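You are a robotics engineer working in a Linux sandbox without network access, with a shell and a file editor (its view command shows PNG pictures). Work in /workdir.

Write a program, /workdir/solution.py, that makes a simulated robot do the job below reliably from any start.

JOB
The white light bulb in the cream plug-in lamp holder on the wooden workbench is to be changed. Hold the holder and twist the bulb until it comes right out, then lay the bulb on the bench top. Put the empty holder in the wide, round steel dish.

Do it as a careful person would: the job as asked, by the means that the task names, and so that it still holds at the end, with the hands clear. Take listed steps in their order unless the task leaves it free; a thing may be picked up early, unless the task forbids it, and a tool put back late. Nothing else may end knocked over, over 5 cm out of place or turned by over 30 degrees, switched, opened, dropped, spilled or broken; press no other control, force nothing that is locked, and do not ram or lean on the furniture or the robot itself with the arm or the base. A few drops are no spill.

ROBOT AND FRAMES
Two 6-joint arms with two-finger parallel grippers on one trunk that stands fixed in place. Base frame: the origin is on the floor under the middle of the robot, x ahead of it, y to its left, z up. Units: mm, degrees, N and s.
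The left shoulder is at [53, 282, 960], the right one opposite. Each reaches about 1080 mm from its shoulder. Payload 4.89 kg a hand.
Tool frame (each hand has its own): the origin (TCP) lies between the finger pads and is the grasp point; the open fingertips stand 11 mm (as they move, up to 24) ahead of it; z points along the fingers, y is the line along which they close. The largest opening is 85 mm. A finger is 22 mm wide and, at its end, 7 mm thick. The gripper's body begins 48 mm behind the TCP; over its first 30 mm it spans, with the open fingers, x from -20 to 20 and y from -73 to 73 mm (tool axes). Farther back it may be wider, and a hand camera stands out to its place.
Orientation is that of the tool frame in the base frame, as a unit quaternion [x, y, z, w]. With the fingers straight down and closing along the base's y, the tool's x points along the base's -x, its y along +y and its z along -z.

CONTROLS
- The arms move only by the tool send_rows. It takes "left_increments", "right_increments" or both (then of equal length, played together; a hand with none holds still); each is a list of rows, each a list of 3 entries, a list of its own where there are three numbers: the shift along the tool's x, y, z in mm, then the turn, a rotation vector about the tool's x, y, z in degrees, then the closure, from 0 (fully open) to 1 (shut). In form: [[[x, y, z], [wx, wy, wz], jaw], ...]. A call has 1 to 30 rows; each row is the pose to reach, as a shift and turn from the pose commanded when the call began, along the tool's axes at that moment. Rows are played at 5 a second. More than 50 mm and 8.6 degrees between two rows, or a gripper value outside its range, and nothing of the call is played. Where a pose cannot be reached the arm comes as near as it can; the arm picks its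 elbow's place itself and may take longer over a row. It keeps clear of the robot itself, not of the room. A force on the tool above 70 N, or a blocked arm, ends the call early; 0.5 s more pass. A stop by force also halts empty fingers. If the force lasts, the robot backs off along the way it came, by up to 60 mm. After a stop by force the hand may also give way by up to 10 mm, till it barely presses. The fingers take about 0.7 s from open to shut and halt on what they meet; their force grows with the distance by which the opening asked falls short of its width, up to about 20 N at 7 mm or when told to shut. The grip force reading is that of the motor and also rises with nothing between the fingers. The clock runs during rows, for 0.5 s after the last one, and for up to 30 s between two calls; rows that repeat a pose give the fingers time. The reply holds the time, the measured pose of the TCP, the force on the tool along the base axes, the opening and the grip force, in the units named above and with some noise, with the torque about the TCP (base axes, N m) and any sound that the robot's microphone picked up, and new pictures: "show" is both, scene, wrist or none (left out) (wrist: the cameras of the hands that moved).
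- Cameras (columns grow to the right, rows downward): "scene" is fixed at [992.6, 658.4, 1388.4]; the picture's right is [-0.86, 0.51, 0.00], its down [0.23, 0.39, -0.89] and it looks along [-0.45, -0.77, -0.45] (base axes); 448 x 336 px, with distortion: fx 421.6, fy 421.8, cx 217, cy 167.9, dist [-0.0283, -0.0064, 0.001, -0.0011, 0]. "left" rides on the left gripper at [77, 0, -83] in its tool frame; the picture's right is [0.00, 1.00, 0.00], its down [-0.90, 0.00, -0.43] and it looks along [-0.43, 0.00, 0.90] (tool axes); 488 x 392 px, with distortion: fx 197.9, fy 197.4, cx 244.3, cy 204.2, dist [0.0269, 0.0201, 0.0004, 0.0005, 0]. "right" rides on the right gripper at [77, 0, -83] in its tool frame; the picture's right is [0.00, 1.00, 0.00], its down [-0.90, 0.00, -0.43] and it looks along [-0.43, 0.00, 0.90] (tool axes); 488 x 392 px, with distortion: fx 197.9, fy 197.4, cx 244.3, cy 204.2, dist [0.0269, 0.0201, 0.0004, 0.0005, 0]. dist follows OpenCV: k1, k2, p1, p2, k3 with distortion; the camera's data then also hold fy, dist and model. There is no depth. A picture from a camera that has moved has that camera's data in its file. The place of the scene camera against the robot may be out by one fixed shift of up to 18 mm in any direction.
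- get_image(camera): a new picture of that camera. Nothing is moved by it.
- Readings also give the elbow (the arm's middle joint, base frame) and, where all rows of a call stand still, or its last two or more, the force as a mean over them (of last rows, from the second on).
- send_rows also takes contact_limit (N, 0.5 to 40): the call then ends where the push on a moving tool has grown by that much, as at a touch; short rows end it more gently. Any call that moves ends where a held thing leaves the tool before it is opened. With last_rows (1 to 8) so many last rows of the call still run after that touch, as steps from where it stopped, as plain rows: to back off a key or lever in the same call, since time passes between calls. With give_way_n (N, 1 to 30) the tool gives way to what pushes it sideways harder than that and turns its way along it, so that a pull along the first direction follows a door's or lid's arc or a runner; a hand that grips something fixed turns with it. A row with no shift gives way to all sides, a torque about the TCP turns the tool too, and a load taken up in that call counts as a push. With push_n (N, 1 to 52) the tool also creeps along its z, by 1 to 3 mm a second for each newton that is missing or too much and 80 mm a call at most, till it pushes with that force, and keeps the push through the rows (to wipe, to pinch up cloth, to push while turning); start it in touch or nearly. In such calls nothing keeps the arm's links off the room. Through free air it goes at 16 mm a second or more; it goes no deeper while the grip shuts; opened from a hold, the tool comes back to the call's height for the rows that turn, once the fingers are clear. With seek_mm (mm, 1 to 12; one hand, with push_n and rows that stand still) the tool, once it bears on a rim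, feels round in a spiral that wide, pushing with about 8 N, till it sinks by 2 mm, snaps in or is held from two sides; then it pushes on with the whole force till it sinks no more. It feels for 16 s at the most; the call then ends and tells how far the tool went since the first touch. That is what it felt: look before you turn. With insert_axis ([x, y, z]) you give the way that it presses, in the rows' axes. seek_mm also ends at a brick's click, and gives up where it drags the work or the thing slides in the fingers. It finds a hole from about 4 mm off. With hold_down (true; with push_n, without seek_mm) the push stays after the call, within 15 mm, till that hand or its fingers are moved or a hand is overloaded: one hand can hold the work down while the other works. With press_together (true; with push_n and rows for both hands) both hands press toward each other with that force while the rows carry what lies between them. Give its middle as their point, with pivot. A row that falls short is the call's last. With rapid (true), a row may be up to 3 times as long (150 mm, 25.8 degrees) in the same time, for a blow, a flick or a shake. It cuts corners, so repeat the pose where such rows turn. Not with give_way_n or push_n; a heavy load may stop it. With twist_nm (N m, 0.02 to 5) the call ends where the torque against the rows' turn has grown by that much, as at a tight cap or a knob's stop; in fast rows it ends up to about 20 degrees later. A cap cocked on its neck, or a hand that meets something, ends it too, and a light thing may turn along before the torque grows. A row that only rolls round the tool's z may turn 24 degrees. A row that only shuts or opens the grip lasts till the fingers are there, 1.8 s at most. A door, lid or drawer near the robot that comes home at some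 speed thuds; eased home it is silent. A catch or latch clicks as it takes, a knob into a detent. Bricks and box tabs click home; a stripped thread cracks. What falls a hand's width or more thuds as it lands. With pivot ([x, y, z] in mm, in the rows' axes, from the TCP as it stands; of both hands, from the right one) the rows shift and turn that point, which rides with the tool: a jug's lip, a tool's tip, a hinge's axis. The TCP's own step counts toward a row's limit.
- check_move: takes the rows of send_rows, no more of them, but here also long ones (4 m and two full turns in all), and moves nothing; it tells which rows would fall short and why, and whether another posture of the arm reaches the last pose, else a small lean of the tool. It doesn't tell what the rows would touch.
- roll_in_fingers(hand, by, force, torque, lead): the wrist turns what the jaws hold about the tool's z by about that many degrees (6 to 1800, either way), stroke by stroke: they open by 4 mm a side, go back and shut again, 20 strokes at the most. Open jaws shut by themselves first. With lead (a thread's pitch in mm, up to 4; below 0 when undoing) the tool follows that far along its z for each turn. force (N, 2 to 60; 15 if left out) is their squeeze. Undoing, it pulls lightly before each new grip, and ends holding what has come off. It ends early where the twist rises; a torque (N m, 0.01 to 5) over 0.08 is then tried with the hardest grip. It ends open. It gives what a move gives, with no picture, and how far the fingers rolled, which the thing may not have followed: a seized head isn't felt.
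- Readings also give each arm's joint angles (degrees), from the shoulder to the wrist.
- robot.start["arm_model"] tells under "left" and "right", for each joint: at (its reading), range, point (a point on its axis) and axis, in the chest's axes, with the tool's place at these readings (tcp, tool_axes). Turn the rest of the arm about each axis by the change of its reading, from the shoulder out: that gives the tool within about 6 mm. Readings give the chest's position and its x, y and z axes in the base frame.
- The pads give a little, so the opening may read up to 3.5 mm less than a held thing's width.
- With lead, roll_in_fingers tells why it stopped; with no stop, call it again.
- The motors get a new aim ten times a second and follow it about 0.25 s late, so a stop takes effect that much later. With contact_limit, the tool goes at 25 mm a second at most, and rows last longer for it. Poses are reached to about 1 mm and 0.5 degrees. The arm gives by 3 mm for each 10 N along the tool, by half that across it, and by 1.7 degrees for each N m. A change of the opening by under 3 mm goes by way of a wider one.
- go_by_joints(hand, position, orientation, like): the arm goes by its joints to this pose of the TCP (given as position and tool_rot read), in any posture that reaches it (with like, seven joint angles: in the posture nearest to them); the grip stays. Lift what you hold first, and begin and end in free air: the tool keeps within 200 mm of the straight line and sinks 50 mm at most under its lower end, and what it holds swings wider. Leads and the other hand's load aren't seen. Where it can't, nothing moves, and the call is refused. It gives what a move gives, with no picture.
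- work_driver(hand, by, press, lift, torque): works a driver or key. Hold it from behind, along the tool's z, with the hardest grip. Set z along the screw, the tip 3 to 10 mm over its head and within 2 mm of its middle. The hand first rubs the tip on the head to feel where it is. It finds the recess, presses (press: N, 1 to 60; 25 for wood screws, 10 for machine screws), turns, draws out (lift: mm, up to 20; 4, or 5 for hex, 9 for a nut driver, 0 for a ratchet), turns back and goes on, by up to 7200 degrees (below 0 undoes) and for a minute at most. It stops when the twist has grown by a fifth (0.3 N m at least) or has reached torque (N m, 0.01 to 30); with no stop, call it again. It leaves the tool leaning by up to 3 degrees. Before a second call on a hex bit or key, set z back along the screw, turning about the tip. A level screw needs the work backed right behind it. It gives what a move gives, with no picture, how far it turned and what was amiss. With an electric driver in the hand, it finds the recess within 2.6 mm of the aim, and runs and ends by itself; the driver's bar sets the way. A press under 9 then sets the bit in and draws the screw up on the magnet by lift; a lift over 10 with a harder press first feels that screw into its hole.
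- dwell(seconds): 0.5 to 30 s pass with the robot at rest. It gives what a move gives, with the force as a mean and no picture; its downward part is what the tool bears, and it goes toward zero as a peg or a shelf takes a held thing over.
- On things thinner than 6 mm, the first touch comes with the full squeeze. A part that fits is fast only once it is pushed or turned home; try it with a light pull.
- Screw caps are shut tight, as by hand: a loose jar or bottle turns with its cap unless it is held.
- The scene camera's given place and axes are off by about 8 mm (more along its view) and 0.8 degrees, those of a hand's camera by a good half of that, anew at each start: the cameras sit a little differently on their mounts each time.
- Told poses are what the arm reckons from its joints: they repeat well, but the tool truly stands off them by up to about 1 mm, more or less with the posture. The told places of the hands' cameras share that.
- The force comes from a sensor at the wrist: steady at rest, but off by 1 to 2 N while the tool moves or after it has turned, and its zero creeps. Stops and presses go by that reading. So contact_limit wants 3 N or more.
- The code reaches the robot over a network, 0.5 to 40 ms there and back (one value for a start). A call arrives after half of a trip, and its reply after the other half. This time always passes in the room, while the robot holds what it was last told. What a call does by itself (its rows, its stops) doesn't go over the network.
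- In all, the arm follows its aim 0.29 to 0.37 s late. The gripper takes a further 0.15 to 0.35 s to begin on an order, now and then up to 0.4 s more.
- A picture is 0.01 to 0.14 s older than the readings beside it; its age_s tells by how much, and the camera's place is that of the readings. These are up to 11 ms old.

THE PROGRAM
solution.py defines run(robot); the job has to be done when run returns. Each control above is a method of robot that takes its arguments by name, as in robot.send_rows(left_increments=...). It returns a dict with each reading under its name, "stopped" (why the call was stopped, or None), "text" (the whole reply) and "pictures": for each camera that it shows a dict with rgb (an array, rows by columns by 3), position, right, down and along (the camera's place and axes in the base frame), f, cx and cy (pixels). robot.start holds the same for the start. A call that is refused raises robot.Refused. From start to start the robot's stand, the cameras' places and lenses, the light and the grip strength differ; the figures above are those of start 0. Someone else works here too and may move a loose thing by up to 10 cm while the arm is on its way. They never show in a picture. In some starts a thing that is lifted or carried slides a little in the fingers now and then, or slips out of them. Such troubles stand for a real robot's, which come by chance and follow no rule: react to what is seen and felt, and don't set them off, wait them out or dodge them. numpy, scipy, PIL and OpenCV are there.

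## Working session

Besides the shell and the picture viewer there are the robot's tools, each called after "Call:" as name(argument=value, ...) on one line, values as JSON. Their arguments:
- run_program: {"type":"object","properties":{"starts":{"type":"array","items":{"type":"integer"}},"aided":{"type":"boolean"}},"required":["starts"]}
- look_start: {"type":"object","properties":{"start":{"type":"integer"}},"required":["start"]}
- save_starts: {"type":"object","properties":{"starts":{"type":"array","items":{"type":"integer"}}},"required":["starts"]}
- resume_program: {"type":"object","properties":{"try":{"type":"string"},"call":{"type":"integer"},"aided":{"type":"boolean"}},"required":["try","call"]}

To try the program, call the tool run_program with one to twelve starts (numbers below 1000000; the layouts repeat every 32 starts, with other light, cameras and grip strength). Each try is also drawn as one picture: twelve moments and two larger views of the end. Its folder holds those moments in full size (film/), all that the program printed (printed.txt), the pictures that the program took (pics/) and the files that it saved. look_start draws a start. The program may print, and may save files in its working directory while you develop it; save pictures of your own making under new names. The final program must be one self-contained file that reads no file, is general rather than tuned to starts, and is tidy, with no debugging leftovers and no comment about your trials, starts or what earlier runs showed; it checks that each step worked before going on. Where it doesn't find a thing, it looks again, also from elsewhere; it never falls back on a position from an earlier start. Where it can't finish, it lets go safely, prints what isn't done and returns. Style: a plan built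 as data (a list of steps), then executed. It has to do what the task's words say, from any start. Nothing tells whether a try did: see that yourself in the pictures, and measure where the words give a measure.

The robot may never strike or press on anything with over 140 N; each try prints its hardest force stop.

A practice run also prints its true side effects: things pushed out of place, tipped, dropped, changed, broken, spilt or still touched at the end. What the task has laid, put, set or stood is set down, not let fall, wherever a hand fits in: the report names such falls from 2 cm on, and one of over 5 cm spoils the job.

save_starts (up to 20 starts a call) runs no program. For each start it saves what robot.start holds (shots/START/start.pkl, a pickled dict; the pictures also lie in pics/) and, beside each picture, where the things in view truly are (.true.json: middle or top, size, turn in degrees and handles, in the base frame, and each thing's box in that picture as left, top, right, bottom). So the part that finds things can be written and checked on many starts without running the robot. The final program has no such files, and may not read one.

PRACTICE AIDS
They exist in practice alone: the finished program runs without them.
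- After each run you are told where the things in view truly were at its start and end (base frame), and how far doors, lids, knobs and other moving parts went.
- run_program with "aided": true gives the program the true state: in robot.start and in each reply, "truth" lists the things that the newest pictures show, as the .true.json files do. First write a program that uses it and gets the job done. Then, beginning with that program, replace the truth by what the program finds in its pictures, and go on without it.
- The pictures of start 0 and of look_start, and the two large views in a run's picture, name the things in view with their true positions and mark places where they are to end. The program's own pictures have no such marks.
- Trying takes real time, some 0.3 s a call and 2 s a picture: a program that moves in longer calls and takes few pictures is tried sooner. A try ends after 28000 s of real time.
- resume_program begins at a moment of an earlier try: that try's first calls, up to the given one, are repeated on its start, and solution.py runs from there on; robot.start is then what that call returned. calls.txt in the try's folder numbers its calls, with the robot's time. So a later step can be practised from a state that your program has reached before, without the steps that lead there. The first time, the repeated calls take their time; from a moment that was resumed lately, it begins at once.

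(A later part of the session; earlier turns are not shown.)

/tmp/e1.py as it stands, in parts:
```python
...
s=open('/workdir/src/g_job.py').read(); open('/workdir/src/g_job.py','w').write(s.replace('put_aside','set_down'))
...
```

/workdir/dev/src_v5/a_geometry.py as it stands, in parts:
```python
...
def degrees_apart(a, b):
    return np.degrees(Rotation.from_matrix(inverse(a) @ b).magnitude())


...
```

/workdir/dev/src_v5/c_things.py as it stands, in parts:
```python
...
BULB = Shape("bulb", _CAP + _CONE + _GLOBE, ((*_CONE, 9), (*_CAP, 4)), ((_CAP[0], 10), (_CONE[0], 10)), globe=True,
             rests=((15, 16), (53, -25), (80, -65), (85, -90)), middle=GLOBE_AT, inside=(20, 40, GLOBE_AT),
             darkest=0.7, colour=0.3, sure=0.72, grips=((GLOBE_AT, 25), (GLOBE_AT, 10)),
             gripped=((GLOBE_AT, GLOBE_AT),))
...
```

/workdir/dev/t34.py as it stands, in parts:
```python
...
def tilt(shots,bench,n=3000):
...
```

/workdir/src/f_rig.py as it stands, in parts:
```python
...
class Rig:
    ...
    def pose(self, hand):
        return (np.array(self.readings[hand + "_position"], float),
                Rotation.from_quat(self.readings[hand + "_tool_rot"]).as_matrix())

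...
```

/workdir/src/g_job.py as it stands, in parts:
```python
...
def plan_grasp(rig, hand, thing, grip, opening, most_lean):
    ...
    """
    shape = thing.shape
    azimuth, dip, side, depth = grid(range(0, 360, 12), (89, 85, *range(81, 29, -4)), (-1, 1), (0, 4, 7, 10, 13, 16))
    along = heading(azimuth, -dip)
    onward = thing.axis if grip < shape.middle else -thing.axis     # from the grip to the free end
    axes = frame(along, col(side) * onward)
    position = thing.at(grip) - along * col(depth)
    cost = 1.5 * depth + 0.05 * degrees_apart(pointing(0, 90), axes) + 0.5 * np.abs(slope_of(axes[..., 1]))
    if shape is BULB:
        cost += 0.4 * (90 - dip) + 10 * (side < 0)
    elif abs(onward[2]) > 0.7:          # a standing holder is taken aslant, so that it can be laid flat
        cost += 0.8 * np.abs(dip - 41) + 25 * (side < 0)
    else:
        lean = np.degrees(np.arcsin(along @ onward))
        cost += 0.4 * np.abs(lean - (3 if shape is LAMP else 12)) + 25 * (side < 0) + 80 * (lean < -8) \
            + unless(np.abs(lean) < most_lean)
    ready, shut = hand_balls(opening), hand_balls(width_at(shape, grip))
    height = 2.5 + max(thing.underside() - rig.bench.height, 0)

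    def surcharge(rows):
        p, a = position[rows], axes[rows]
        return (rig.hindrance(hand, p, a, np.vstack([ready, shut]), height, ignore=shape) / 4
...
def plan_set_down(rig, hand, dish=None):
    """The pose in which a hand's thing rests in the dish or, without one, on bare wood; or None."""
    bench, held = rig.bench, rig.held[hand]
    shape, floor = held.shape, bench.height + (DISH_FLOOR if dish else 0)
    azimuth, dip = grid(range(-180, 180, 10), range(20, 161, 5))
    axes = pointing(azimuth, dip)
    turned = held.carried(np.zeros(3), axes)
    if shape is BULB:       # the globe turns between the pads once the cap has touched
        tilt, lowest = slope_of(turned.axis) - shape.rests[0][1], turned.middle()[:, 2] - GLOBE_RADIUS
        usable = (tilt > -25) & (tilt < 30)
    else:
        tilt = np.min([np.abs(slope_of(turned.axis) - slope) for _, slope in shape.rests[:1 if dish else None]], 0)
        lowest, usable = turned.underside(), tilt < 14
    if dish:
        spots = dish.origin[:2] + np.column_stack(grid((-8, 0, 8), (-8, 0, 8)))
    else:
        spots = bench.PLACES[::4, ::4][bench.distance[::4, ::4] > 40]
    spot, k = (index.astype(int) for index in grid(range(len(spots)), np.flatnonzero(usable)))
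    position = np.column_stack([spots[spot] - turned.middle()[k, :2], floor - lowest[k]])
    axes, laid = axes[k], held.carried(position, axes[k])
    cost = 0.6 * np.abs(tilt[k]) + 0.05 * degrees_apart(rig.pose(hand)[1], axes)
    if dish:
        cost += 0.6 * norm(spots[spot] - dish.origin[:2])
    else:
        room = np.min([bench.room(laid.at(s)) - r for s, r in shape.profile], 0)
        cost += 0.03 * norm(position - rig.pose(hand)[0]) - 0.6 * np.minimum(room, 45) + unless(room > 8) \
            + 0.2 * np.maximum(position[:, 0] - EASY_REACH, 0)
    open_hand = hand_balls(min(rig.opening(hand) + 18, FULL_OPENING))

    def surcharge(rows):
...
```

```bash
cd /workdir; cat dev/hook.py dev/keys.py dev/scen.py dev/inject_body.py; cat dev/sh.sh; dev/sh.sh 028_start25 0 170 | sed -n 1,140p
```

```text
# ======== development hook
import pickle as _pk, time as _tm, traceback as _tb
np.set_printoptions(precision=1,suppress=True,linewidth=200)
_LOG=[];_TXT=[];_TR={};_J=[None]
_N={'lamp':('plug-in lamp holder',-40.),'holder':('plug-in lamp holder',-40.),'bulb':('light bulb',35.),'dish':('steel parts dish',21.)}
def _p(*a): _TXT.append('%6.1f '%_J[0].readings.get('time_s',0)+' '.join(str(x) for x in a))
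def _err(t):
    n,s=_N[t.shape.name]
    e='' if n not in _TR else ' err %s'%(t.at(s)-np.array(_TR[n]['centre']))
    return '%s m=%.2f at %s az %.0f sl %.0f%s'%(t.shape.name,t.match,t.at(s),np.degrees(np.arctan2(t.axis[1],t.axis[0])),slope_of(t.axis),e)
_call=Rig.call
def _c(self,control,**a):
    _J[0]=self
    try: return _call(self,control,**a)
    finally:
        r=self.readings; _J.append(0)
        for t in r.get('truth') or []: _TR[t['name']]=t
        tag='/'.join(f.name for f in _tb.extract_stack() if f.name in Job.__dict__ or f.name in('travel','feel','back_off','set_fingers'))
        if control=='get_image':
            _LOG.append(dict(tag=tag,cam=a['camera'],pic=r['pictures'][a['camera']],state={k:v for k,v in r.items() if k not in('pictures','text')},held={h:(t.shape.name,t.origin,t.axis) for h,t in self.held.items()},shift=dict(self.camera_error)))
            _p('#%d PIC'%(len(_J)-1),len(_LOG)-1,tag,a['camera'],[(t['name'][-6:],t['centre'],t.get('tilt')) for t in r.get('truth') or [] if t['name'] in ('plug-in lamp holder','light bulb','steel parts dish')])
        else:
            h='left' if 'left_increments' in a or a.get('hand')=='left' else 'right'; P,R=self.pose(h)
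            _p('#%d'%(len(_J)-1),control[:4],tag,h,len(a.get(h+'_increments',[])),P,'z',np.round(R[:,2]*10),'w',r[h+'_gripper_width'],'q',self.joints(h).round(),'F',r.get(h+'_wrist_force'),(r.get('stopped') or '')[:90],r['text'][r['text'].find('sound'):][:80].replace('\n',' ') if 'sound' in r['text'] else '')
Rig.call=_c
_search,_refine,_cs=search,refine,camera_error
_in=[0]
def search(shape,views,*a,**k):
    t=_tm.time(); _in[0]=1; F=_search(shape,views,*a,**k); _in[0]=0
    _p('SEARCH %.1fs'%(_tm.time()-t),' | '.join(_err(f) for f in F[:3])); return F
def refine(*a,**k):
    f=_refine(*a,**k)
    if not _in[0]: _p('FIT',_err(f))
    return f
_inf=in_fingers
def in_fingers(*a):
    _in[0]=1; f=_inf(*a); _in[0]=0; _p("FIT",_err(f),"shift %.0f"%f.shift_from(a[0])); return f
def camera_error(*s):
    t=_tm.time(); x=_cs(*s); _p("SHIFT",x,"%.1fs"%(_tm.time()-t)); return x
def _timed(n):
    f=globals()[n]
    def g(*a,**k):
        t=_tm.time(); r=f(*a,**k); _p('PLAN',n,'%.1fs'%(_tm.time()-t),None if r is None else r[0]); return r
    globals()[n]=g
for _n in('plan_grasp','plan_twisting','plan_hand_over','plan_set_down'): _timed(_n)
_att=attempt
def attempt(goal,act,job):
    _J[0]=job; _p('STEP',goal,'bench',job.bench and job.bench.height); ok=_att(goal,act,job); _p('TROUBLE' if ok else 'OK'); return ok
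_run=run
def run(robot):
    try: _run(robot)
    finally:
        open('full.txt','w').write('\n'.join(_TXT)+'\n'); b=_J[0].bench
        _pk.dump(dict(log=_LOG,start=robot.start,bench=b and (b.height,b.bare)),open('log.pkl','wb'))
_KEYS={0: (495, 264, 1221, 512, -229, 1160), 1: (481, 289, 1188, 540, -151, 1148), 2: (479, 291, 1239, 519, -212, 1184), 3: (544, 259, 1179, 532, -177, 1183), 4: (542, 240, 1177, 513, -226, 1214), 5: (483, 284, 1219, 516, -217, 1192), 6: (575, 311, 1176, 545, -132, 1156), 7: (438, 180, 1222, 449, -154, 1208), 8: (516, 218, 1205, 520, -210, 1205), 9: (518, 214, 1161, 378, -90, 1236), 10: (539, 335, 1212, 525, -197, 1207), 11: (519, 212, 1204, 459, -120, 1225), 12: (562, 360, 1170, 530, -183, 1198), 13: (503, 248, 1205, 453, -140, 1232), 14: (492, 269, 1243, 520, -210, 1204), 15: (614, 302, 1142, 450, -151, 1214), 16: (547, 290, 1185, 458, -124, 1230), 17: (490, 274, 1242, 554, -237, 1168), 18: (600, 247, 1152, 446, -162, 1225), 19: (551, 349, 1152, 546, -129, 1136), 20: (568, 298, 1194, 522, -206, 1174), 21: (492, 268, 1162, 451, -147, 1232), 22: (489, 274, 1151, 544, -138, 1150), 23: (502, 248, 1236, 450, -151, 1233), 24: (471, 304, 1230, 456, -130, 1201), 25: (510, 233, 1180, 540, -152, 1136), 26: (495, 263, 1141, 444, -167, 1240), 27: (558, 229, 1145, 374, -103, 1239), 28: (534, 281, 1206, 439, -181, 1233), 29: (544, 248, 1158, 531, -179, 1145), 30: (429, 203, 1241, 444, -167, 1212), 31: (512, 229, 1182, 532, -178, 1160), 32: (488, 278, 1180, 537, -162, 1146), 33: (483, 286, 1218, 517, -217, 1144)}
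_SCEN={
 24:[('lay_bulb/set_down/lower','sen',1,'drop','b')],
 25:[('lay_bulb/bring/measure_load','get',0,'drop','b')],
 26:[('hand_over/make_way','sen',0,'dish',(70,-60,0))],
 27:[('lay_bulb/bring/travel','sen',0,'drop','h')],
 28:[('put_holder_in_dish/bring/travel','sen',0,'drop','h')],
 29:[('twist_bulb_out/bring/measure_load','get',0,'drop','l')],
}
# events: (tag that the call's stack must contain, control, how many such calls to skip, action, hand)
_EV=[]
def _drop(J,h):
    for c in (max(0,1-(J.opening(h)+16)/85),1.0):
        r=J.robot.send_rows(**{h+'_increments':[[[0,0,0],[0,0,0],c]]*3})
    J.readings.update(r)
def _do(J,act,arg):
    _p('INJECT',act,arg); print('inject',act,arg)
    if act=='drop':
        h=J.hand_with({'b':BULB,'h':HOLDER,'l':LAMP}[arg])
        if h: _drop(J,h)
    if act=='dish':
        J.lying[DISH].origin=J.lying[DISH].origin+np.array(arg); J.last_seen[DISH]=J.lying[DISH].origin
_c1=Rig.call
def _c2(self,control,**a):
    tag='/'.join(f.name for f in _tb.extract_stack() if f.name in Job.__dict__ or f.name in('travel','feel','back_off','set_fingers'))
    if _EV and _EV[0][0] in tag and control[:3]==_EV[0][1]:
        if _EV[0][2]>0: _EV[0][2]-=1
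        else:
            e=_EV.pop(0); _do(self,e[3],e[4])
    return _c1(self,control,**a)
Rig.call=_c2
_run2=run
def run(robot):
    k=np.array(list(robot.start['left_position'])+list(robot.start['right_position']))
    s=min(_KEYS,key=lambda s:np.abs(np.array(_KEYS[s])-k).sum())
    _EV[:]=[list(e) for e in _SCEN.get(s,[])]
    _run2(robot)
#!/bin/bash
# sh.sh run [from-line] : compact log
tail -n +${2:-1} /workdir/runs/$1/full.txt | sed -e "s/('s dish[^)]*), //; s/the force on the tool changed.*/TOUCH/; s/stopped in row/row/; s/ send / /; s/  */ /g; s/\[ /[/g; s/\. / /g; s/\.0//g" | cut -c1-${3:-190}
 0 STEP look over the bench bench None
 3.3 #1 survey/overview/travel left 13 [801.3 69.3 1154.5] z [2 -0 -10.] w 85.1 q [17 44 29 83 93 17.] F [0.4, 0.4, -0.2] 
 3.3 #2 PIC 0 survey/overview left [('holder', [923, 133, 901], 77), ('t bulb', [924, 60, 918], 77)]
 6 #3 survey/overview/travel left 9 [842.3 300.5 1155.5] z [2 0 -10.] w 85.1 q [-1 37 42 89 90 -2.] F [0.1, 0.3, -0.5] 
 6 #4 PIC 1 survey/overview left [('holder', [923, 133, 901], 77), ('t bulb', [924, 60, 918], 77)]
 10.5 #5 survey/look_rolled/travel left 18 [767.5 377.9 1142.2] z [2 0 -10.] w 85.1 q [-8 22 66 98 89 82.] F [0.4, 2.8, -3.7] 
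 10.5 #6 PIC 2 survey/look_rolled left [('holder', [923, 133, 901], 77), ('t bulb', [924, 60, 918], 77)]
 10.5 SHIFT [0.7 -3.9 0.9 0.3 0 -0.2] 6s
 15.7 #7 survey/overview/travel right 11 [801.5 -70.6 1154.1] z [2 -0 -10.] w 85.1 q [17 44 29 83 93 16.] F [-1, -0.1, 0] 
 15.7 #8 PIC 3 survey/overview right [('holder', [923, 133, 901], 77), ('t bulb', [924, 60, 918], 77)]
 18.3 #9 survey/overview/travel right 9 [841.4 -299.5 1154.8] z [2 0 -10.] w 85.1 q [-1 37 42 89 90 -1.] F [-0.3, 0.5, 0.3] 
 18.3 #10 PIC 4 survey/overview right [('holder', [923, 133, 901], 77), ('t bulb', [924, 60, 918], 77)]
 22.7 #11 survey/look_rolled/travel right 18 [766 -376.4 1140.6] z [2 -0 -10.] w 85.1 q [-8 22 66 99 89 82.] F [-0.9, -1.7, -0.2] 
 22.7 #12 PIC 5 survey/look_rolled right [('holder', [923, 133, 901], 77), ('t bulb', [924, 60, 918], 77)]
 22.7 SHIFT [-1.7 4.2 6.7 -0.5 0.4 -0 ] 4s
 22.7 SEARCH 8.4s lamp m=0.87 at [921.5 131.9 901.6] az -90 sl 15 err [-1.5 -1.1 0.6] | lamp m=0.70 at [1012.7 51.9 900.5] az -173 sl 15 err [89.7 -81.1 -0.5] | lamp m=0.
 22.7 SEARCH 0.3s dish m=13 at [878 -197.9 902.4] az 38 sl 89 err [-2 2.1 1.4] | dish m=0.38 at [944.4 -373.4 899.3] az 14 sl 90 err [64.4 -173.4 -1.7]
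 22.7 OK
 22.7 STEP take the lamp by its holder bench 880.5
 39.7 #13 take_lamp/find/close_look/travel left 24 [899.5 54.8 1053.7] z [3 -2 -9.] w 85.1 q [13 52 33 104 83 -20.] F [-0.2, -0.4, 0.5] 
 39.7 #14 PIC 6 take_lamp/find/close_look left [('holder', [923, 133, 901], 77), ('t bulb', [924, 60, 918], 77)]
 42.4 #15 take_lamp/find/close_look/travel left 9 [896.3 38.3 1053.1] z [3 0 -9.] w 85.1 q [18 57 25 100 97 22.] F [0.1, 1.1, -1.7] 
 42.4 #16 PIC 7 take_lamp/find/close_look left [('holder', [923, 133, 901], 77), ('t bulb', [924, 60, 918], 77)]
 42.4 SEARCH 6.3s lamp m=11 at [922.9 132.3 900.8] az -89 sl 14 err [-0.1 -0.7 -0.2] | lamp m=0.62 at [915.7 -207.9 905 ] az 118 sl 19 err [-7.3 -340.9 4 ] | lamp m=0.56 
 50.2 #17 take_lamp/fetch/pick_up/make_way/travel right 18 [679.9 -400.5 1180.5] z [0 -0 -10.] w 85.1 q [-11 16 66 82 90 -11.] F [0.3, 0.1, 0.4] 
 50.2 PLAN plan_grasp 1.1s [921.5 145.6 910.9]
 55.6 #18 take_lamp/fetch/pick_up/travel left 18 [911.4 175.9 1015.9] z [1 -3 -10.] w 53.1 q [3 55 31 92 74 96.] F [-0.2, 2.1, -2.5] 
 55.6 #19 PIC 8 take_lamp/fetch/pick_up/correct_aim/still_there left [('holder', [923, 133, 901], 77), ('t bulb', [924, 60, 918], 77)]
 55.6 FIT lamp m=0.68 at [922.1 132.4 902 ] az -89 sl 13 err [-0.9 -0.6 1 ]
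 55.6 FIT lamp m=0.68 at [922.1 132.4 902 ] az -89 sl 13 err [-0.9 -0.6 1 ]
 59.5 #20 take_lamp/fetch/pick_up/feel left 14 [916.3 158.5 955.4] z [1 -3 -10.] w 53.1 q [4 57 36 100 74 97.] F [0.3, 0.1, 0] 
 59.5 #21 PIC 9 take_lamp/fetch/pick_up/correct_aim/still_there left [('holder', [923, 133, 901], 77), ('t bulb', [924, 60, 918], 77)]
 59.5 FIT lamp m=0.71 at [922.1 133.3 899.9] az -89 sl 14 err [-0.9 0.3 -1.1]
 59.5 FIT lamp m=0.71 at [922.1 133.3 899.9] az -89 sl 14 err [-0.9 0.3 -1.1]
 62.7 #22 take_lamp/fetch/pick_up/close_on/feel left 11 [920.7 146.6 909.2] z [1 -3 -10.] w 53.1 q [5 60 37 103 74 98.] F [0, -0.2, 0] 
 64.6 #23 take_lamp/fetch/pick_up/close_on/set_fingers left 3 [920.7 146.7 909.4] z [1 -3 -10.] w 32.4 q [5 59 37 103 74 98.] F [-0.3, -0.1, 0.4] 
 66.2 #24 take_lamp/fetch/pick_up left 5 [920.1 146.9 945.5] z [1 -3 -10.] w 32.4 q [5 59 34 99 75 98.] F [-0.5, 0, -1.2] 
 66.2 #25 PIC 10 take_lamp/fetch/pick_up/measure_load left [('holder', [921, 134, 937], 77), ('t bulb', [923, 61, 954], 77)]
 66.2 FIT lamp m=0.60 at [921.7 133.5 936.7] az -89 sl 13 err [0.7 -0.5 -0.3] shift 1
 66.2 OK
 66.2 STEP twist the bulb right out bench 880.5
 66.2 PLAN plan_twisting 2.1s [881.2 322.1 959.4]
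 72.2 #26 twist_bulb_out/bring/travel left 11 [882.1 322.1 959.3] z [1 -6 -8.] w 32.4 q [-13 46 58 102 52 57.] F [-0.8, -0.4, 1.3] 
 72.2 #27 PIC 11 twist_bulb_out/bring/measure_load left [('holder', [879, 307, 956], 60), ('t bulb', [853, 248, 993], 60)]
 72.2 FIT lamp m=0.66 at [879.8 306.4 955 ] az -114 sl 30 err [0.8 -0.6 -1 ] shift 1
 79.2 #28 twist_bulb_out/travel right 26 [815.8 165 1038.5] z [4 8 -5.] w 85.1 q [21 51 58 159 54 148.] F [0.2, -0.4, -0.4] 
 80.3 #29 twist_bulb_out/travel right 2 [824.6 185.2 1032.6] z [4 8 -5.] w 85.1 q [22 55 54 160 53 154.] F [0.2, -0.2, 0.1] 
 80.3 #30 PIC 12 twist_bulb_out/measure_load left [('holder', [879, 307, 955], 60), ('t bulb', [853, 248, 993], 60)]
 80.3 #31 PIC 13 twist_bulb_out/measure_load right [('holder', [879, 307, 955], 60), ('t bulb', [853, 248, 993], 60)]
 80.3 FIT lamp m=0.66 at [879.8 306.2 955.1] az -115 sl 30 err [0.8 -0.8 0.1] shift 1
 85.4 #32 twist_bulb_out/close_on/feel right 13 [845.6 231.6 1002.8] z [4 8 -5.] w 85.1 q [24 65 39 156 55 156.] F [-0.3, -0.5, 0.2] 
 87.2 #33 twist_bulb_out/close_on/set_fingers right 3 [845.6 231.4 1003 ] z [4 8 -5.] w 59.1 q [24 65 39 156 55 156.] F [-0.3, -1, 0.9] 
 126.3 #34 roll twist_bulb_out right 0 [840.7 221.5 1008.2] z [3 8 -5.] w 59.1 q [24 63 42 157 54 -154.] F [-0.7, 1.5, 0.8] it has come off its thread and is still held 
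 127.6 #35 twist_bulb_out/set_fingers right 3 [840.7 221.5 1008.1] z [3 8 -5.] w 59.1 q [24 63 42 157 54 -154.] F [-0.1, 1.7, 0.6] 
 129.6 #36 twist_bulb_out/back_off/feel right 7 [830.9 198.8 1022.7] z [3 8 -5.] w 59.1 q [22 58 50 159 53 -155.] F [-0.1, 0.3, -0.4] 
 129.6 #37 PIC 14 twist_bulb_out/measure_load left [('holder', [879, 305, 956], 60), ('t bulb', [839, 216, 1013], 60)]
 129.6 #38 PIC 15 twist_bulb_out/measure_load right [('holder', [879, 305, 956], 60), ('t bulb', [839, 216, 1013], 60)]
 129.6 FIT holder m=0.61 at [879.3 305.2 956 ] az -115 sl 31 err [0.3 0.2 -0 ] shift 1
 129.6 OK
 129.6 STEP lay the bulb on the bench top bench 880.5
 133.3 #39 lay_bulb/make_way/travel left 7 [881.9 425 950.6] z [1 -6 -8.] w 32 q [-20 48 54 94 52 48.] F [-1.3, -0.7, 1.6] 
 133.3 PLAN plan_set_down 0.5s [816 196 910.5]
 139.6 #40 lay_bulb/bring/travel right 26 [824.2 197.9 998.5] z [3 8 -6.] w 58.9 q [22 59 48 148 52 -23.] F [1.6, 1.1, -0.1] 
 145.5 #41 lay_bulb/bring/travel right 26 [817.4 195.9 975.5] z [2 8 -6.] w 58.9 q [22 60 45 139 50 108.] F [0.5, -1.7, -1] 
 147.3 #42 lay_bulb/bring/travel right 6 [815.6 195.8 970 ] z [1 8 -6.] w 58.9 q [22 60 45 137 49 134.] F [0, -2.3, -1.1] 
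 147.3 INJECT drop b
 151.4 #43 PIC 16 lay_bulb/bring/measure_load right [('holder', [879, 409, 947], 62), ('t bulb', [803, 150, 929], 180)]
 151.4 TROUBLE
 151.4 STEP recover bench 880.5
 154 #44 dwel recover right 0 [815.5 195.8 970 ] z [1 8 -6.] w 0 q [22 60 45 137 49 134.] F [0.2, -2.2, -1] 
 156.8 #45 recover/get_free/back_off/feel right 11 [808.8 158.6 1002.6] z [1 8 -6.] w 0 q [20 54 52 136 48 131.] F [-0.3, 0, -0.6] 
 162.1 #46 recover/get_free/make_way/travel right 23 [679.6 -399.7 1180.3] z [0 -0 -10.] w 85.1 q [-11 16 66 82 90 -11.] F [-0.3, 1.3, 0.8] 
 162.1 OK
 162.1 STEP lay the bulb on the bench top bench 880.5
 167.3 #47 lay_bulb/find/close_look/travel right 22 [765.1 199.9 1046.5] z [5 -0 -9.] w 85.1 q [38 60 24 106 110 39.] F [-0.6, -0.2, 0.8] 
 167.3 #48 PIC 17 lay_bulb/find/close_look right [('holder', [879, 410, 947], 62), ('t bulb', [803, 150, 929], 180)]
 170 #49 lay_bulb/find/close_look/travel right 9 [772.1 166.3 1045.5] z [4 3 -9.] w 85.1 q [31 48 48 126 88 -4.] F [0, 1.9, 0.4] 
 170 #50 PIC 18 lay_bulb/find/close_look right [('holder', [879, 409, 947], 62), ('t bulb', [803, 150, 929], 180)]
 170 SEARCH 2s bulb m=0.92 at [803.2 150.4 929.7] az 1 sl -89 err [0.2 0.4 0.7] | bulb m=0.80 at [822 148.4 904.4] az 174 sl 17 err [19 -1.6 -24.6] | bulb m=0.77 at [822.
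 170 PLAN plan_grasp 0.1s [803.5 150.4 910.2]
 178.1 #51 lay_bulb/fetch/pick_up/travel right 25 [809.7 90.7 1002.7] z [-1 5 -8.] w 85.1 q [17 56 36 99 58 102.] F [-0.9, -0.3, -0.1] 
 178.1 #52 PIC 19 lay_bulb/fetch/pick_up/correct_aim/still_there right [('holder', [879, 409, 947], 62), ('t bulb', [803, 150, 929], 180)]
 178.1 FIT bulb m=0.62 at [802.8 150.8 927.1] az -96 sl -89 err [-0.2 0.8 -1.9]
 178.1 FIT bulb m=0.62 at [802.8 150.8 927 ] az -96 sl -89 err [-0.2 0.8 -2 ]
 182.1 #53 lay_bulb/fetch/pick_up/feel right 15 [805.9 126 945.5] z [-1 5 -8.] w 85.1 q [20 59 37 105 58 104.] F [0.3, -0.6, 0.4] 
 182.1 #54 PIC 20 lay_bulb/fetch/pick_up/correct_aim/still_there right [('holder', [879, 409, 947], 62), ('t bulb', [803, 150, 929], 180)]
 182.1 FIT bulb m=0.77 at [802.5 150 930.7] az 77 sl -90 err [-0.5 0 1.7]
 182.1 FIT bulb m=0.77 at [802.5 150 930.7] az 79 sl -90 err [-0.5 0 1.7]
 185.1 #55 lay_bulb/fetch/pick_up/close_on/feel right 10 [802.1 149.7 910.4] z [-1 5 -8.] w 85.1 q [21 63 36 108 58 106.] F [0.2, 0.1, -0.1] 
 187 #56 lay_bulb/fetch/pick_up/close_on/set_fingers right 3 [802.2 149.6 910.6] z [-1 5 -8.] w 59.1 q [21 63 36 108 58 106.] F [0.2, 0, 0.1] 
 188.7 #57 lay_bulb/fetch/pick_up right 5 [802.2 149.7 946.1] z [-1 5 -8.] w 59.1 q [21 62 32 104 58 106.] F [-0.2, 0.2, -1.2] 
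 188.7 #58 PIC 21 lay_bulb/fetch/pick_up/measure_load right [('holder', [879, 409, 947], 62), ('t bulb', [803, 151, 965], 179)]
 188.7 FIT bulb m=0.47 at [802.2 149.8 967.4] az -153 sl -89 err [-0.8 -1.2 2.4] shift 2
 188.7 PLAN plan_set_down 1.3s None
 188.7 PLAN plan_set_down 1.5s None
 188.7 PLAN plan_set_down 1.5s None
 188.7 PLAN plan_set_down 1.4s None
 199 #59 lay_bulb/bring/take_anew/set_down/sink/feel right 18 [802.5 149.6 910.6] z [-1 5 -8.] w 59.1 q [21 63 36 108 58 106.] F [0.3, 0.2, 1.2] row 14 (right hand): TOUC
 200.7 #60 lay_bulb/bring/take_anew/set_down/release/set_fingers right 3 [802.5 149.6 910.6] z [-1 5 -8.] w 77.5 q [21 63 36 108 58 106.] F [-0.2, 0.5, 0.3] 
 203.7 #61 lay_bulb/bring/take_anew/set_down/release/feel right 12 [803.8 134.4 963.7] z [-1 5 -8.] w 77.5 q [20 60 33 102 58 105.] F [-0.1, 0.4, -0.5] 
 203.7 TROUBLE
 203.7 STEP recover bench 880.5
 206.2 #62 dwel recover right 0 [803.7 134.4 963.6] z [-1 5 -8.] w 77.5 q [20 60 33 102 58 105.] F [0.3, 0.1, -0.8] 
 209.1 #63 recover/get_free/back_off/feel right 11 [807 107.7 1005.5] z [-1 5 -8.] w 77.5 q [19 57 32 97 58 103.] F [0.2, 0, -0.2] 
 213.8 #64 recover/get_free/make_way/travel right 20 [678.4 -400.3 1180.4] z [-0 0 -10.] w 85.1 q [-11 16 66 82 90 -11.] F [0.1, 0.9, 0.6] 
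 213.8 OK
 213.8 STEP see that the bulb lies there bench 880.5
 218.6 #65 check_bulb/find/close_look/travel right 20 [777.3 144.5 1050.9] z [3 1 -9.] w 85.1 q [32 54 30 103 97 21.] F [0.1, 0.5, 0.8] 
 218.6 #66 PIC 22 check_bulb/find/close_look right [('holder', [879, 409, 947], 62), ('t bulb', [802, 151, 929], 180)]
 220.7 #67 check_bulb/find/close_look/travel right 6 [780.7 134.5 1052.2] z [3 2 -9.] w 85.1 q [28 51 37 108 88 -6.] F [0.4, 2.3, 0.9] 
 220.7 #68 PIC 23 check_bulb/find/close_look right [('holder', [879, 409, 947], 62), ('t bulb', [802, 151, 929], 180)]
 220.7 SEARCH 1.8s bulb m=0.87 at [802.5 151.1 929 ] az 15 sl -89 err [0.5 0.1 0 ] | bulb m=0.62 at [816.1 159.9 921.4] az -147 sl -32 err [14.1 8.9 -7.6] | bulb m=0.61 a
 220.7 TROUBLE
 220.7 STEP recover bench 880.5
 225.1 #69 dwel recover right 0 [780.7 134.6 1052.3] z [3 2 -9.] w 85.1 q [28 51 37 108 88 -6.] F [0.6, 2.2, 0.8] 
 227.9 #70 recover/get_free/back_off/feel right 11 [766.9 124.7 1099.1] z [3 2 -9.] w 85.1 q [28 48 36 104 88 -6.] F [0.5, -0.6, -0.2] 
 232.4 #71 recover/get_free/make_way/travel right 19 [679.2 -399.6 1181.3] z [-0 -0 -10.] w 85.1 q [-11 16 66 82 90 -11.] F [-0.2, -1.1, -0.1] 
 232.4 OK
 232.4 STEP lay the bulb on the bench top bench 880.5
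 237.2 #72 lay_bulb/find/close_look/travel right 20 [777 146.6 1052.2] z [3 1 -9.] w 85.1 q [32 55 29 102 97 21.] F [0, -1.1, 0.4] 
 237.2 #73 PIC 24 lay_bulb/find/close_look right [('holder', [879, 410, 947], 62), ('t bulb', [802, 151, 929], 180)]
 239.2 #74 lay_bulb/find/close_look/travel right 6 [781.3 135.8 1053.3] z [3 2 -9.] w 85.1 q [28 51 36 108 88 -6.] F [0.5, -0.4, 0.1] 
 239.2 #75 PIC 25 lay_bulb/find/close_look right [('holder', [879, 409, 947], 62), ('t bulb', [802, 151, 929], 180)]
 239.2 SEARCH 2s bulb m=0.86 at [802.8 151.1 928.9] az 3 sl -89 err [0.8 0.1 -0.1] | bulb m=0.73 at [821.9 150.7 907 ] az 179 sl 9 err [19.9 -0.3 -22 ] | bulb m=0.64 at [
 239.2 PLAN plan_grasp 0.1s [803 151.1 909.4]
 247 #76 lay_bulb/fetch/pick_up/travel right 24 [809.6 91.3 1001.5] z [-1 5 -8.] w 85.1 q [18 56 35 98 58 102.] F [-0.4, -2.6, -0.3] 
 247 #77 PIC 26 lay_bulb/fetch/pick_up/correct_aim/still_there right [('holder', [879, 409, 947], 62), ('t bulb', [802, 151, 929], 180)]
 247 FIT bulb m=0.62 at [801.1 151.2 927 ] az -102 sl -89 err [-0.9 0.2 -2 ]
 247 FIT bulb m=0.62 at [801.1 151.2 927.1] az -103 sl -89 err [-0.9 0.2 -1.9]
 251 #78 lay_bulb/fetch/pick_up/feel right 15 [803.5 126.8 945.6] z [-1 5 -8.] w 85.1 q [20 59 38 106 58 105.] F [0, -0.5, 0] 
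 251 #79 PIC 27 lay_bulb/fetch/pick_up/correct_aim/still_there right [('holder', [879, 409, 947], 62), ('t bulb', [802, 151, 929], 180)]
 251 FIT bulb m=0.73 at [801.2 150.2 930.3] az 119 sl -90 err [-0.8 -0.8 1.3]
 251 FIT bulb m=0.74 at [801.2 150.2 930.3] az 117 sl -90 err [-0.8 -0.8 1.3]
 253.9 #80 lay_bulb/fetch/pick_up/close_on/feel right 10 [801.2 150.2 910.7] z [-1 5 -8.] w 85.1 q [21 63 36 108 58 107.] F [0.3, 0.3, 0] 
 256.4 #81 lay_bulb/fetch/pick_up/close_on/set_fingers right 3 [801.2 150.2 911.1] z [-1 5 -8.] w 59.1 q [21 63 36 108 58 107.] F [0.2, 0.8, -0.4] 
 258.1 #82 lay_bulb/fetch/pick_up right 5 [801.3 150.3 946.7] z [-1 5 -8.] w 59.1 q [21 62 33 104 58 107.] F [0.4, 0.6, -0.8] 
 258.1 #83 PIC 28 lay_bulb/fetch/pick_up/measure_load right [('holder', [879, 409, 947], 62), ('t bulb', [802, 151, 965], 179)]
 258.1 FIT bulb m=0.46 at [800.7 150 966.3] az -131 sl -89 err [-1.3 -1 1.3] shift 2
 258.1 PLAN plan_set_down 1.6s None
 258.1 PLAN plan_set_down 1.5s None
```

```bash
cd /workdir; cat dev/res1.py dev/res2.py dev/clean.py; sed -n 30,70p runs/028_start25/calls.txt | cut -c1-160
```

```text
_run0=_run
def _body(robot):
    d=_pk.load(open('/workdir/dev/state124.pkl','rb')); robot.start['arm_model']=d['model']
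    job=Job(robot); _J[0]=job; job.bench=Bench.__new__(Bench); job.bench.height=880.; job.bench._set_bare(d['bare']); job.camera_shift=d['shift']
    job.held['left']=Thing(HOLDER,*d['held'][1:]); job.gripped_at={'left':32.5,'right':59.}; job.closure={'left':1.,'right':1.}
    a=turn(np.array([0,1.,0]),-10)@np.array([0,0,-1.]); job.held['right']=Thing(BULB,np.array([-7,0,2.])-a*GLOBE_AT,a)
    job.lying[DISH]=Thing(DISH,np.array([880.,-200,880]),UP)
    job.measure_load('right',['right'])
    for dip in (120,72):
        az,x=grid(range(-170,-60,10),(790,775,760)); A=pointing(az,dip)
        t=job.held['right'].carried(np.zeros(3),A); pos=np.column_stack([x,x*0+205,x*0+910])-t.middle()
        c=job.hindrance('right',pos+UP*75,A,job.tool('right'),height=5.)+job.hindrance('right',pos,A,job.tool('right',False),height=1.)+abs(az+90)*.1; i=c.argmin(); _p('cost',c[i],az[i])
        job.travel('right',pos[i]+UP*75,A[i]); job.measure_load('right',['right'])
        _p('LOWERED',job.lower('right',pos[i]))
        job.feel('right',job.pose('right')[0]+UP*70,force=10.); job.measure_load('right',['right'])
    job.set_down('right'); job.check_bulb()
_run=_body

# ---- resume: the arm model comes from the first try's start
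_MODEL={'arm_model': {'left': {'at': [-0.38, -9.32, 0.0, 91.91, 82.6, 90.04, -0.37], 'range': [[-170.0, 170.0], [-95.0, 112.0], [0.0, 0.0], [2.0, 164.0], [-66.0, 273.0], [-170.0, 170.0], [-175.0, 175.0]], 'point': [[60.0, 420.0, 0.0], [60.9, 282.0, 0.0], [60.9, 282.0, 0.0], [-8.8, 412.5, 419.4], [380.0, 415.1, 469.9], [380.8, 288.1, 469.9], [480.8, 288.8, 369.9]], 'axis': [[0.0, 0.0, -1.0], [-0.0066, 1.0, 0.0], [0.0, 0.0, 0.0], [-0.0066, 1.0, 0.0], [0.0066, -1.0, 0.0], [1.0, 0.0066, 0.0], [0.0, -0.0008, 1.0]], 'slides': [False, False, False, False, False, False, False], 'tcp': [480.8, 289.0, 227.9], 'tool_axes': [[-1.0, -0.0001, 0.0], [-0.0001, 1.0, 0.0008], [0.0, 0.0008, -1.0]]}, 'right': {'at': [15.13, 5.55, 0.0, 83.38, 89.02, 89.99, 15.11], 'range': [[-170.0, 170.0], [-95.0, 112.0], [0.0, 0.0], [2.0, 164.0], [-66.0, 273.0], [-170.0, 170.0], [-175.0, 175.0]], 'point': [[60.0, -420.0, 0.0], [24.0, -286.8, 0.0], [24.0, -286.8, 0.0], [97.8, -402.5, 423.0], [476.2, -300.2, 430.3], [443.0, -177.6, 430.3], [539.7, -151.5, 330.5]], 'axis': [[0.0, 0.0, 1.0], [-0.261, 0.9653, 0.0], [0.0, 0.0, 0.0], [-0.261, 0.9653, 0.0], [0.261, -0.9653, 0.0], [-0.9653, -0.261, -0.0016], [0.0015, 0.0006, -1.0]], 'slides': [False, False, False, False, False, False, False], 'tcp': [539.9, -151.4, 188.5], 'tool_axes': [[-1.0, -0.0003, -0.0015], [-0.0003, 1.0, 0.0006], [0.0015, 0.0006, -1.0]]}}, 'chest position': [-0.0, 0.1, 959.9]}
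_run3=run
def run(robot):
    print(sorted(robot.start))
    for k,v in _MODEL.items():
        if k not in robot.start: robot.start[k]=v
    _run3(robot)
# helpers for runs made with the clean build (pictures only)
exec(open('/workdir/dev/lib.py').read())
import json,os
L0=Log('019_start124')
def pic(run,n):
    f=glob.glob(f'/workdir/runs/{run}/pics/{n:03d}_*.png')[0]; d=json.load(open(f[:-4]+'.json')); d['rgb']=cv2.imread(f)[:,:,::-1].copy(); return d,f.split('_')[-1][:-4]
def campose(d): return np.array(d['position']),np.array([d['right'],d['down'],d['along']]).T
mount={}
for h in HANDS:
    e=L0.get('survey',h)[0]; P,R=L0.pose(e['state'],h); c,A=campose(e['pic']); mount[h]=(R.T@(c-P),R.T@A)
run='018_start124'
shift={'left':np.array([-1.1,.2,1.]),'right':np.array([.6,1.6,-2.3])}
def tp(n):
    d,h=pic(run,n); c,A=campose(d); R=A@mount[h][1].T; R=frame(R[:,2],R[:,0]); return d,h,c-R@mount[h][0],R
def view(n,w):
    d,h,P,R=tp(n); q=L0.arms[h].solve(P[None],R[None])[0]; b=L0.arms[h].body(q,hand_balls(w))[0]
    return View(d,(P,R),np.r_[shift[h],0,0,0][:6],b),P,R
class FakeRobot:
    class Refused(Exception): pass
def park(J,h,P,R,w=85.):
    q=J.arms[h].solve(P[None],R[None])[0][0]; a=np.zeros(7); a[Arm.JOINTS]=q
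    J.readings.update({h+'_position':P,h+'_tool_rot':Rotation.from_matrix(R).as_quat(),h+'_joint angles':a,h+'_gripper_width':w})
30 80.3 s get_image
31 80.5 s get_image
32 85.4 s send_rows
33 87.2 s send_rows
34 126.3 s roll_in_fingers
35 127.6 s send_rows
36 129.6 s send_rows
37 129.6 s get_image
38 129.8 s get_image
39 133.3 s send_rows
40 139.6 s send_rows
41 145.5 s send_rows
42 147.3 s send_rows
43 149.2 s send_rows
44 151.4 s send_rows
45 151.5 s get_image
46 154.0 s dwell
47 156.8 s send_rows
48 162.1 s send_rows
49 167.3 s send_rows
50 167.3 s get_image
51 170.0 s send_rows
52 170.0 s get_image
53 178.1 s send_rows
54 178.1 s get_image
55 182.1 s send_rows
56 182.1 s get_image
57 185.1 s send_rows
58 187.0 s send_rows
59 188.7 s send_rows
60 188.7 s get_image
61 199.0 s send_rows
62 200.7 s send_rows
63 203.7 s send_rows
64 206.2 s dwell
65 209.1 s send_rows
66 213.8 s send_rows
67 218.6 s send_rows
68 218.6 s get_image
69 220.7 s send_rows
70 220.7 s get_image
```

```bash
cd /workdir; cp -r src dev/src_v6; cat dev/ed.py; python3 - <<'E'
p='src/f_rig.py'; s=open(p).read()
old='''    if shape is BULB:
        cost += 0.4 * (90 - dip) + 10 * (side < 0)
    elif abs(onward[2]) > 0.7:          # a standing holder is taken aslant, so that it can be laid flat
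        cost += 0.8 * np.abs(dip - 41) + 25 * (side < 0)
    else:
'''
new='''    if abs(onward[2]) > 0.7:            # a standing thing is taken aslant, so that it can be laid flat
        cost += 0.8 * np.abs(dip - 41) + 25 * (side < 0)
    elif shape is BULB:
        cost += 0.4 * (90 - dip) + 10 * (side < 0)
    else:
'''
assert old in s; s=s.replace(old,new)
old='''        usable = (tilt > -25) & (tilt < 30)
'''
new='''        usable = (tilt > -60) & (tilt < 30)
'''
assert old in s; s=s.replace(old,new)
old='''    cost = 0.6 * np.abs(tilt[k]) + 0.05 * degrees_apart(rig.pose(hand)[1], axes)
'''
new='''    cost = 0.6 * np.abs(tilt[k]) + 3 * np.maximum(-25 - tilt[k], 0) + 0.05 * degrees_apart(rig.pose(hand)[1], axes)
'''
assert old in s; s=s.replace(old,new)
open(p,'w').write(s)
E
cat > dev/scen.py <<'E'
_SCEN={
 25:[('lay_bulb/bring/measure_load','get',0,'drop','b')],
 29:[('twist_bulb_out/bring/measure_load','get',0,'drop','l')],
}
E
cat dev/keys.py dev/scen.py dev/inject_body.py > dev/inject.py; dev/build.sh dev dev/inject.py
```

```text
def sub(path, old, new, n=1):
    s=open('/workdir/src/'+path).read()
    assert s.count(old)==n, (path, old, s.count(old))
    open('/workdir/src/'+path,'w').write(s.replace(old,new))
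def between(path, a, b, new):
    s=open('/workdir/src/'+path).read()
    assert s.count(a)==1,(a,s.count(a)); i=s.index(a); j=s.index(b,i)
    open('/workdir/src/'+path,'w').write(s[:i]+new+s[j:])
1672 solution.pyTraceback (most recent call last):
  File "<stdin>", line 14, in <module>
AssertionError
```

Call:
run_program(starts=[25,29], aided=true)

```text
start 25: the program ran to its end; ended at 378 s after 126 calls; force stops 0; side effects: none; picture: runs/029_start25/film.png
truly, at the start (base frame, mm): plug-in lamp holder middle [923.0, 133.0, 901.0], turned 56.0 degrees; steel parts dish middle [880.0, -200.0, 901.0], turned 0.0 degrees; pencil middle [773.0, 30.0, 884.0], turned -82.0 degrees; order card middle [793.0, -350.0, 880.0], turned -96.0 degrees
truly, at the end (base frame, mm): plug-in lamp holder middle [877.0, -206.0, 912.0], turned 83.0 degrees; steel parts dish middle [880.0, -200.0, 901.0], turned 0.0 degrees; order card middle [793.0, -350.0, 880.0], turned -96.0 degrees; order card middle [818.0, -510.0, 880.0], turned -86.0 degrees; light bulb middle [819.0, 215.0, 905.0], turned 17.0 degrees; rubber stamp middle [948.0, -510.0, 919.0], turned -85.0 degrees; ink pad middle [948.0, -380.0, 888.0], turned 0.0 degrees; bare pine moulding middle [963.0, 350.0, 888.0], turned 90.0 degrees
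truly, parts that move: vice jaw slides from 0 (shut) to 80 (open) mm: -0 at the start, -0 to -0 on the way, -0 at the end; glass cleaner trigger turns from 0 (shut) to 20 (open) degrees: -0 at the start, -0 to -0 on the way, -0 at the end; parcel scale tare button slides from 0 (shut) to 2 (open) mm: -0 at the start, -0 to -0 on the way, -0 at the end; vice screw bar turns from 0 (shut) to 200 (open) degrees: -0 at the start, -0 to -0 on the way, -0 at the end
twist the bulb right out: the lamp is gone from the left hand
inject drop b
lay the bulb on the bench top: the bulb is gone from the right hand
lay the bulb on the bench top: the bulb is gone from the right hand
Done: the bulb lies on the bench top and the empty holder is in the dish.

start 29: the program ran to its end; ended at 266 s after 94 calls; force stops 0; side effects: none; picture: runs/029_start29/film.png
truly, at the start (base frame, mm): plug-in lamp holder middle [923.0, 133.0, 901.0], turned 56.0 degrees; steel parts dish middle [880.0, -200.0, 901.0], turned 0.0 degrees; order card middle [793.0, -350.0, 880.0], turned -96.0 degrees; pencil middle [773.0, 30.0, 884.0], turned -82.0 degrees
truly, at the end (base frame, mm): plug-in lamp holder middle [879.0, -197.0, 912.0], turned 78.0 degrees; steel parts dish middle [880.0, -200.0, 901.0], turned 0.0 degrees; order card middle [793.0, -350.0, 880.0], turned -96.0 degrees; order card middle [818.0, -510.0, 880.0], turned -86.0 degrees; sanding block middle [848.0, 510.0, 895.0], turned -20.0 degrees; light bulb middle [821.0, 219.0, 905.0], turned 48.0 degrees; rubber stamp middle [948.0, -510.0, 919.0], turned -85.0 degrees; ink pad middle [948.0, -380.0, 888.0], turned 0.0 degrees; bare pine moulding middle [972.0, 347.0, 888.0], turned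 90.0 degrees; vice jaw middle [733.0, 770.0, 950.0], slid to -0.0 (shut 0.0, open 80.0); vice screw bar middle [658.0, 770.0, 926.0], turned to -0.0 degrees (shut 0.0, open 200.0)
truly, parts that move: vice jaw slides from 0 (shut) to 80 (open) mm: -0 at the start, -0 to -0 on the way, -0 at the end; glass cleaner trigger turns from 0 (shut) to 20 (open) degrees: -0 at the start, -0 to -0 on the way, -0 at the end; parcel scale tare button slides from 0 (shut) to 2 (open) mm: -0 at the start, -0 to -0 on the way, -0 at the end; vice screw bar turns from 0 (shut) to 200 (open) degrees: -0 at the start, -0 to -0 on the way, -0 at the end
inject drop l
twist the bulb right out: the lamp is gone from the left hand
Done: the bulb lies on the bench top and the empty holder is in the dish.
```

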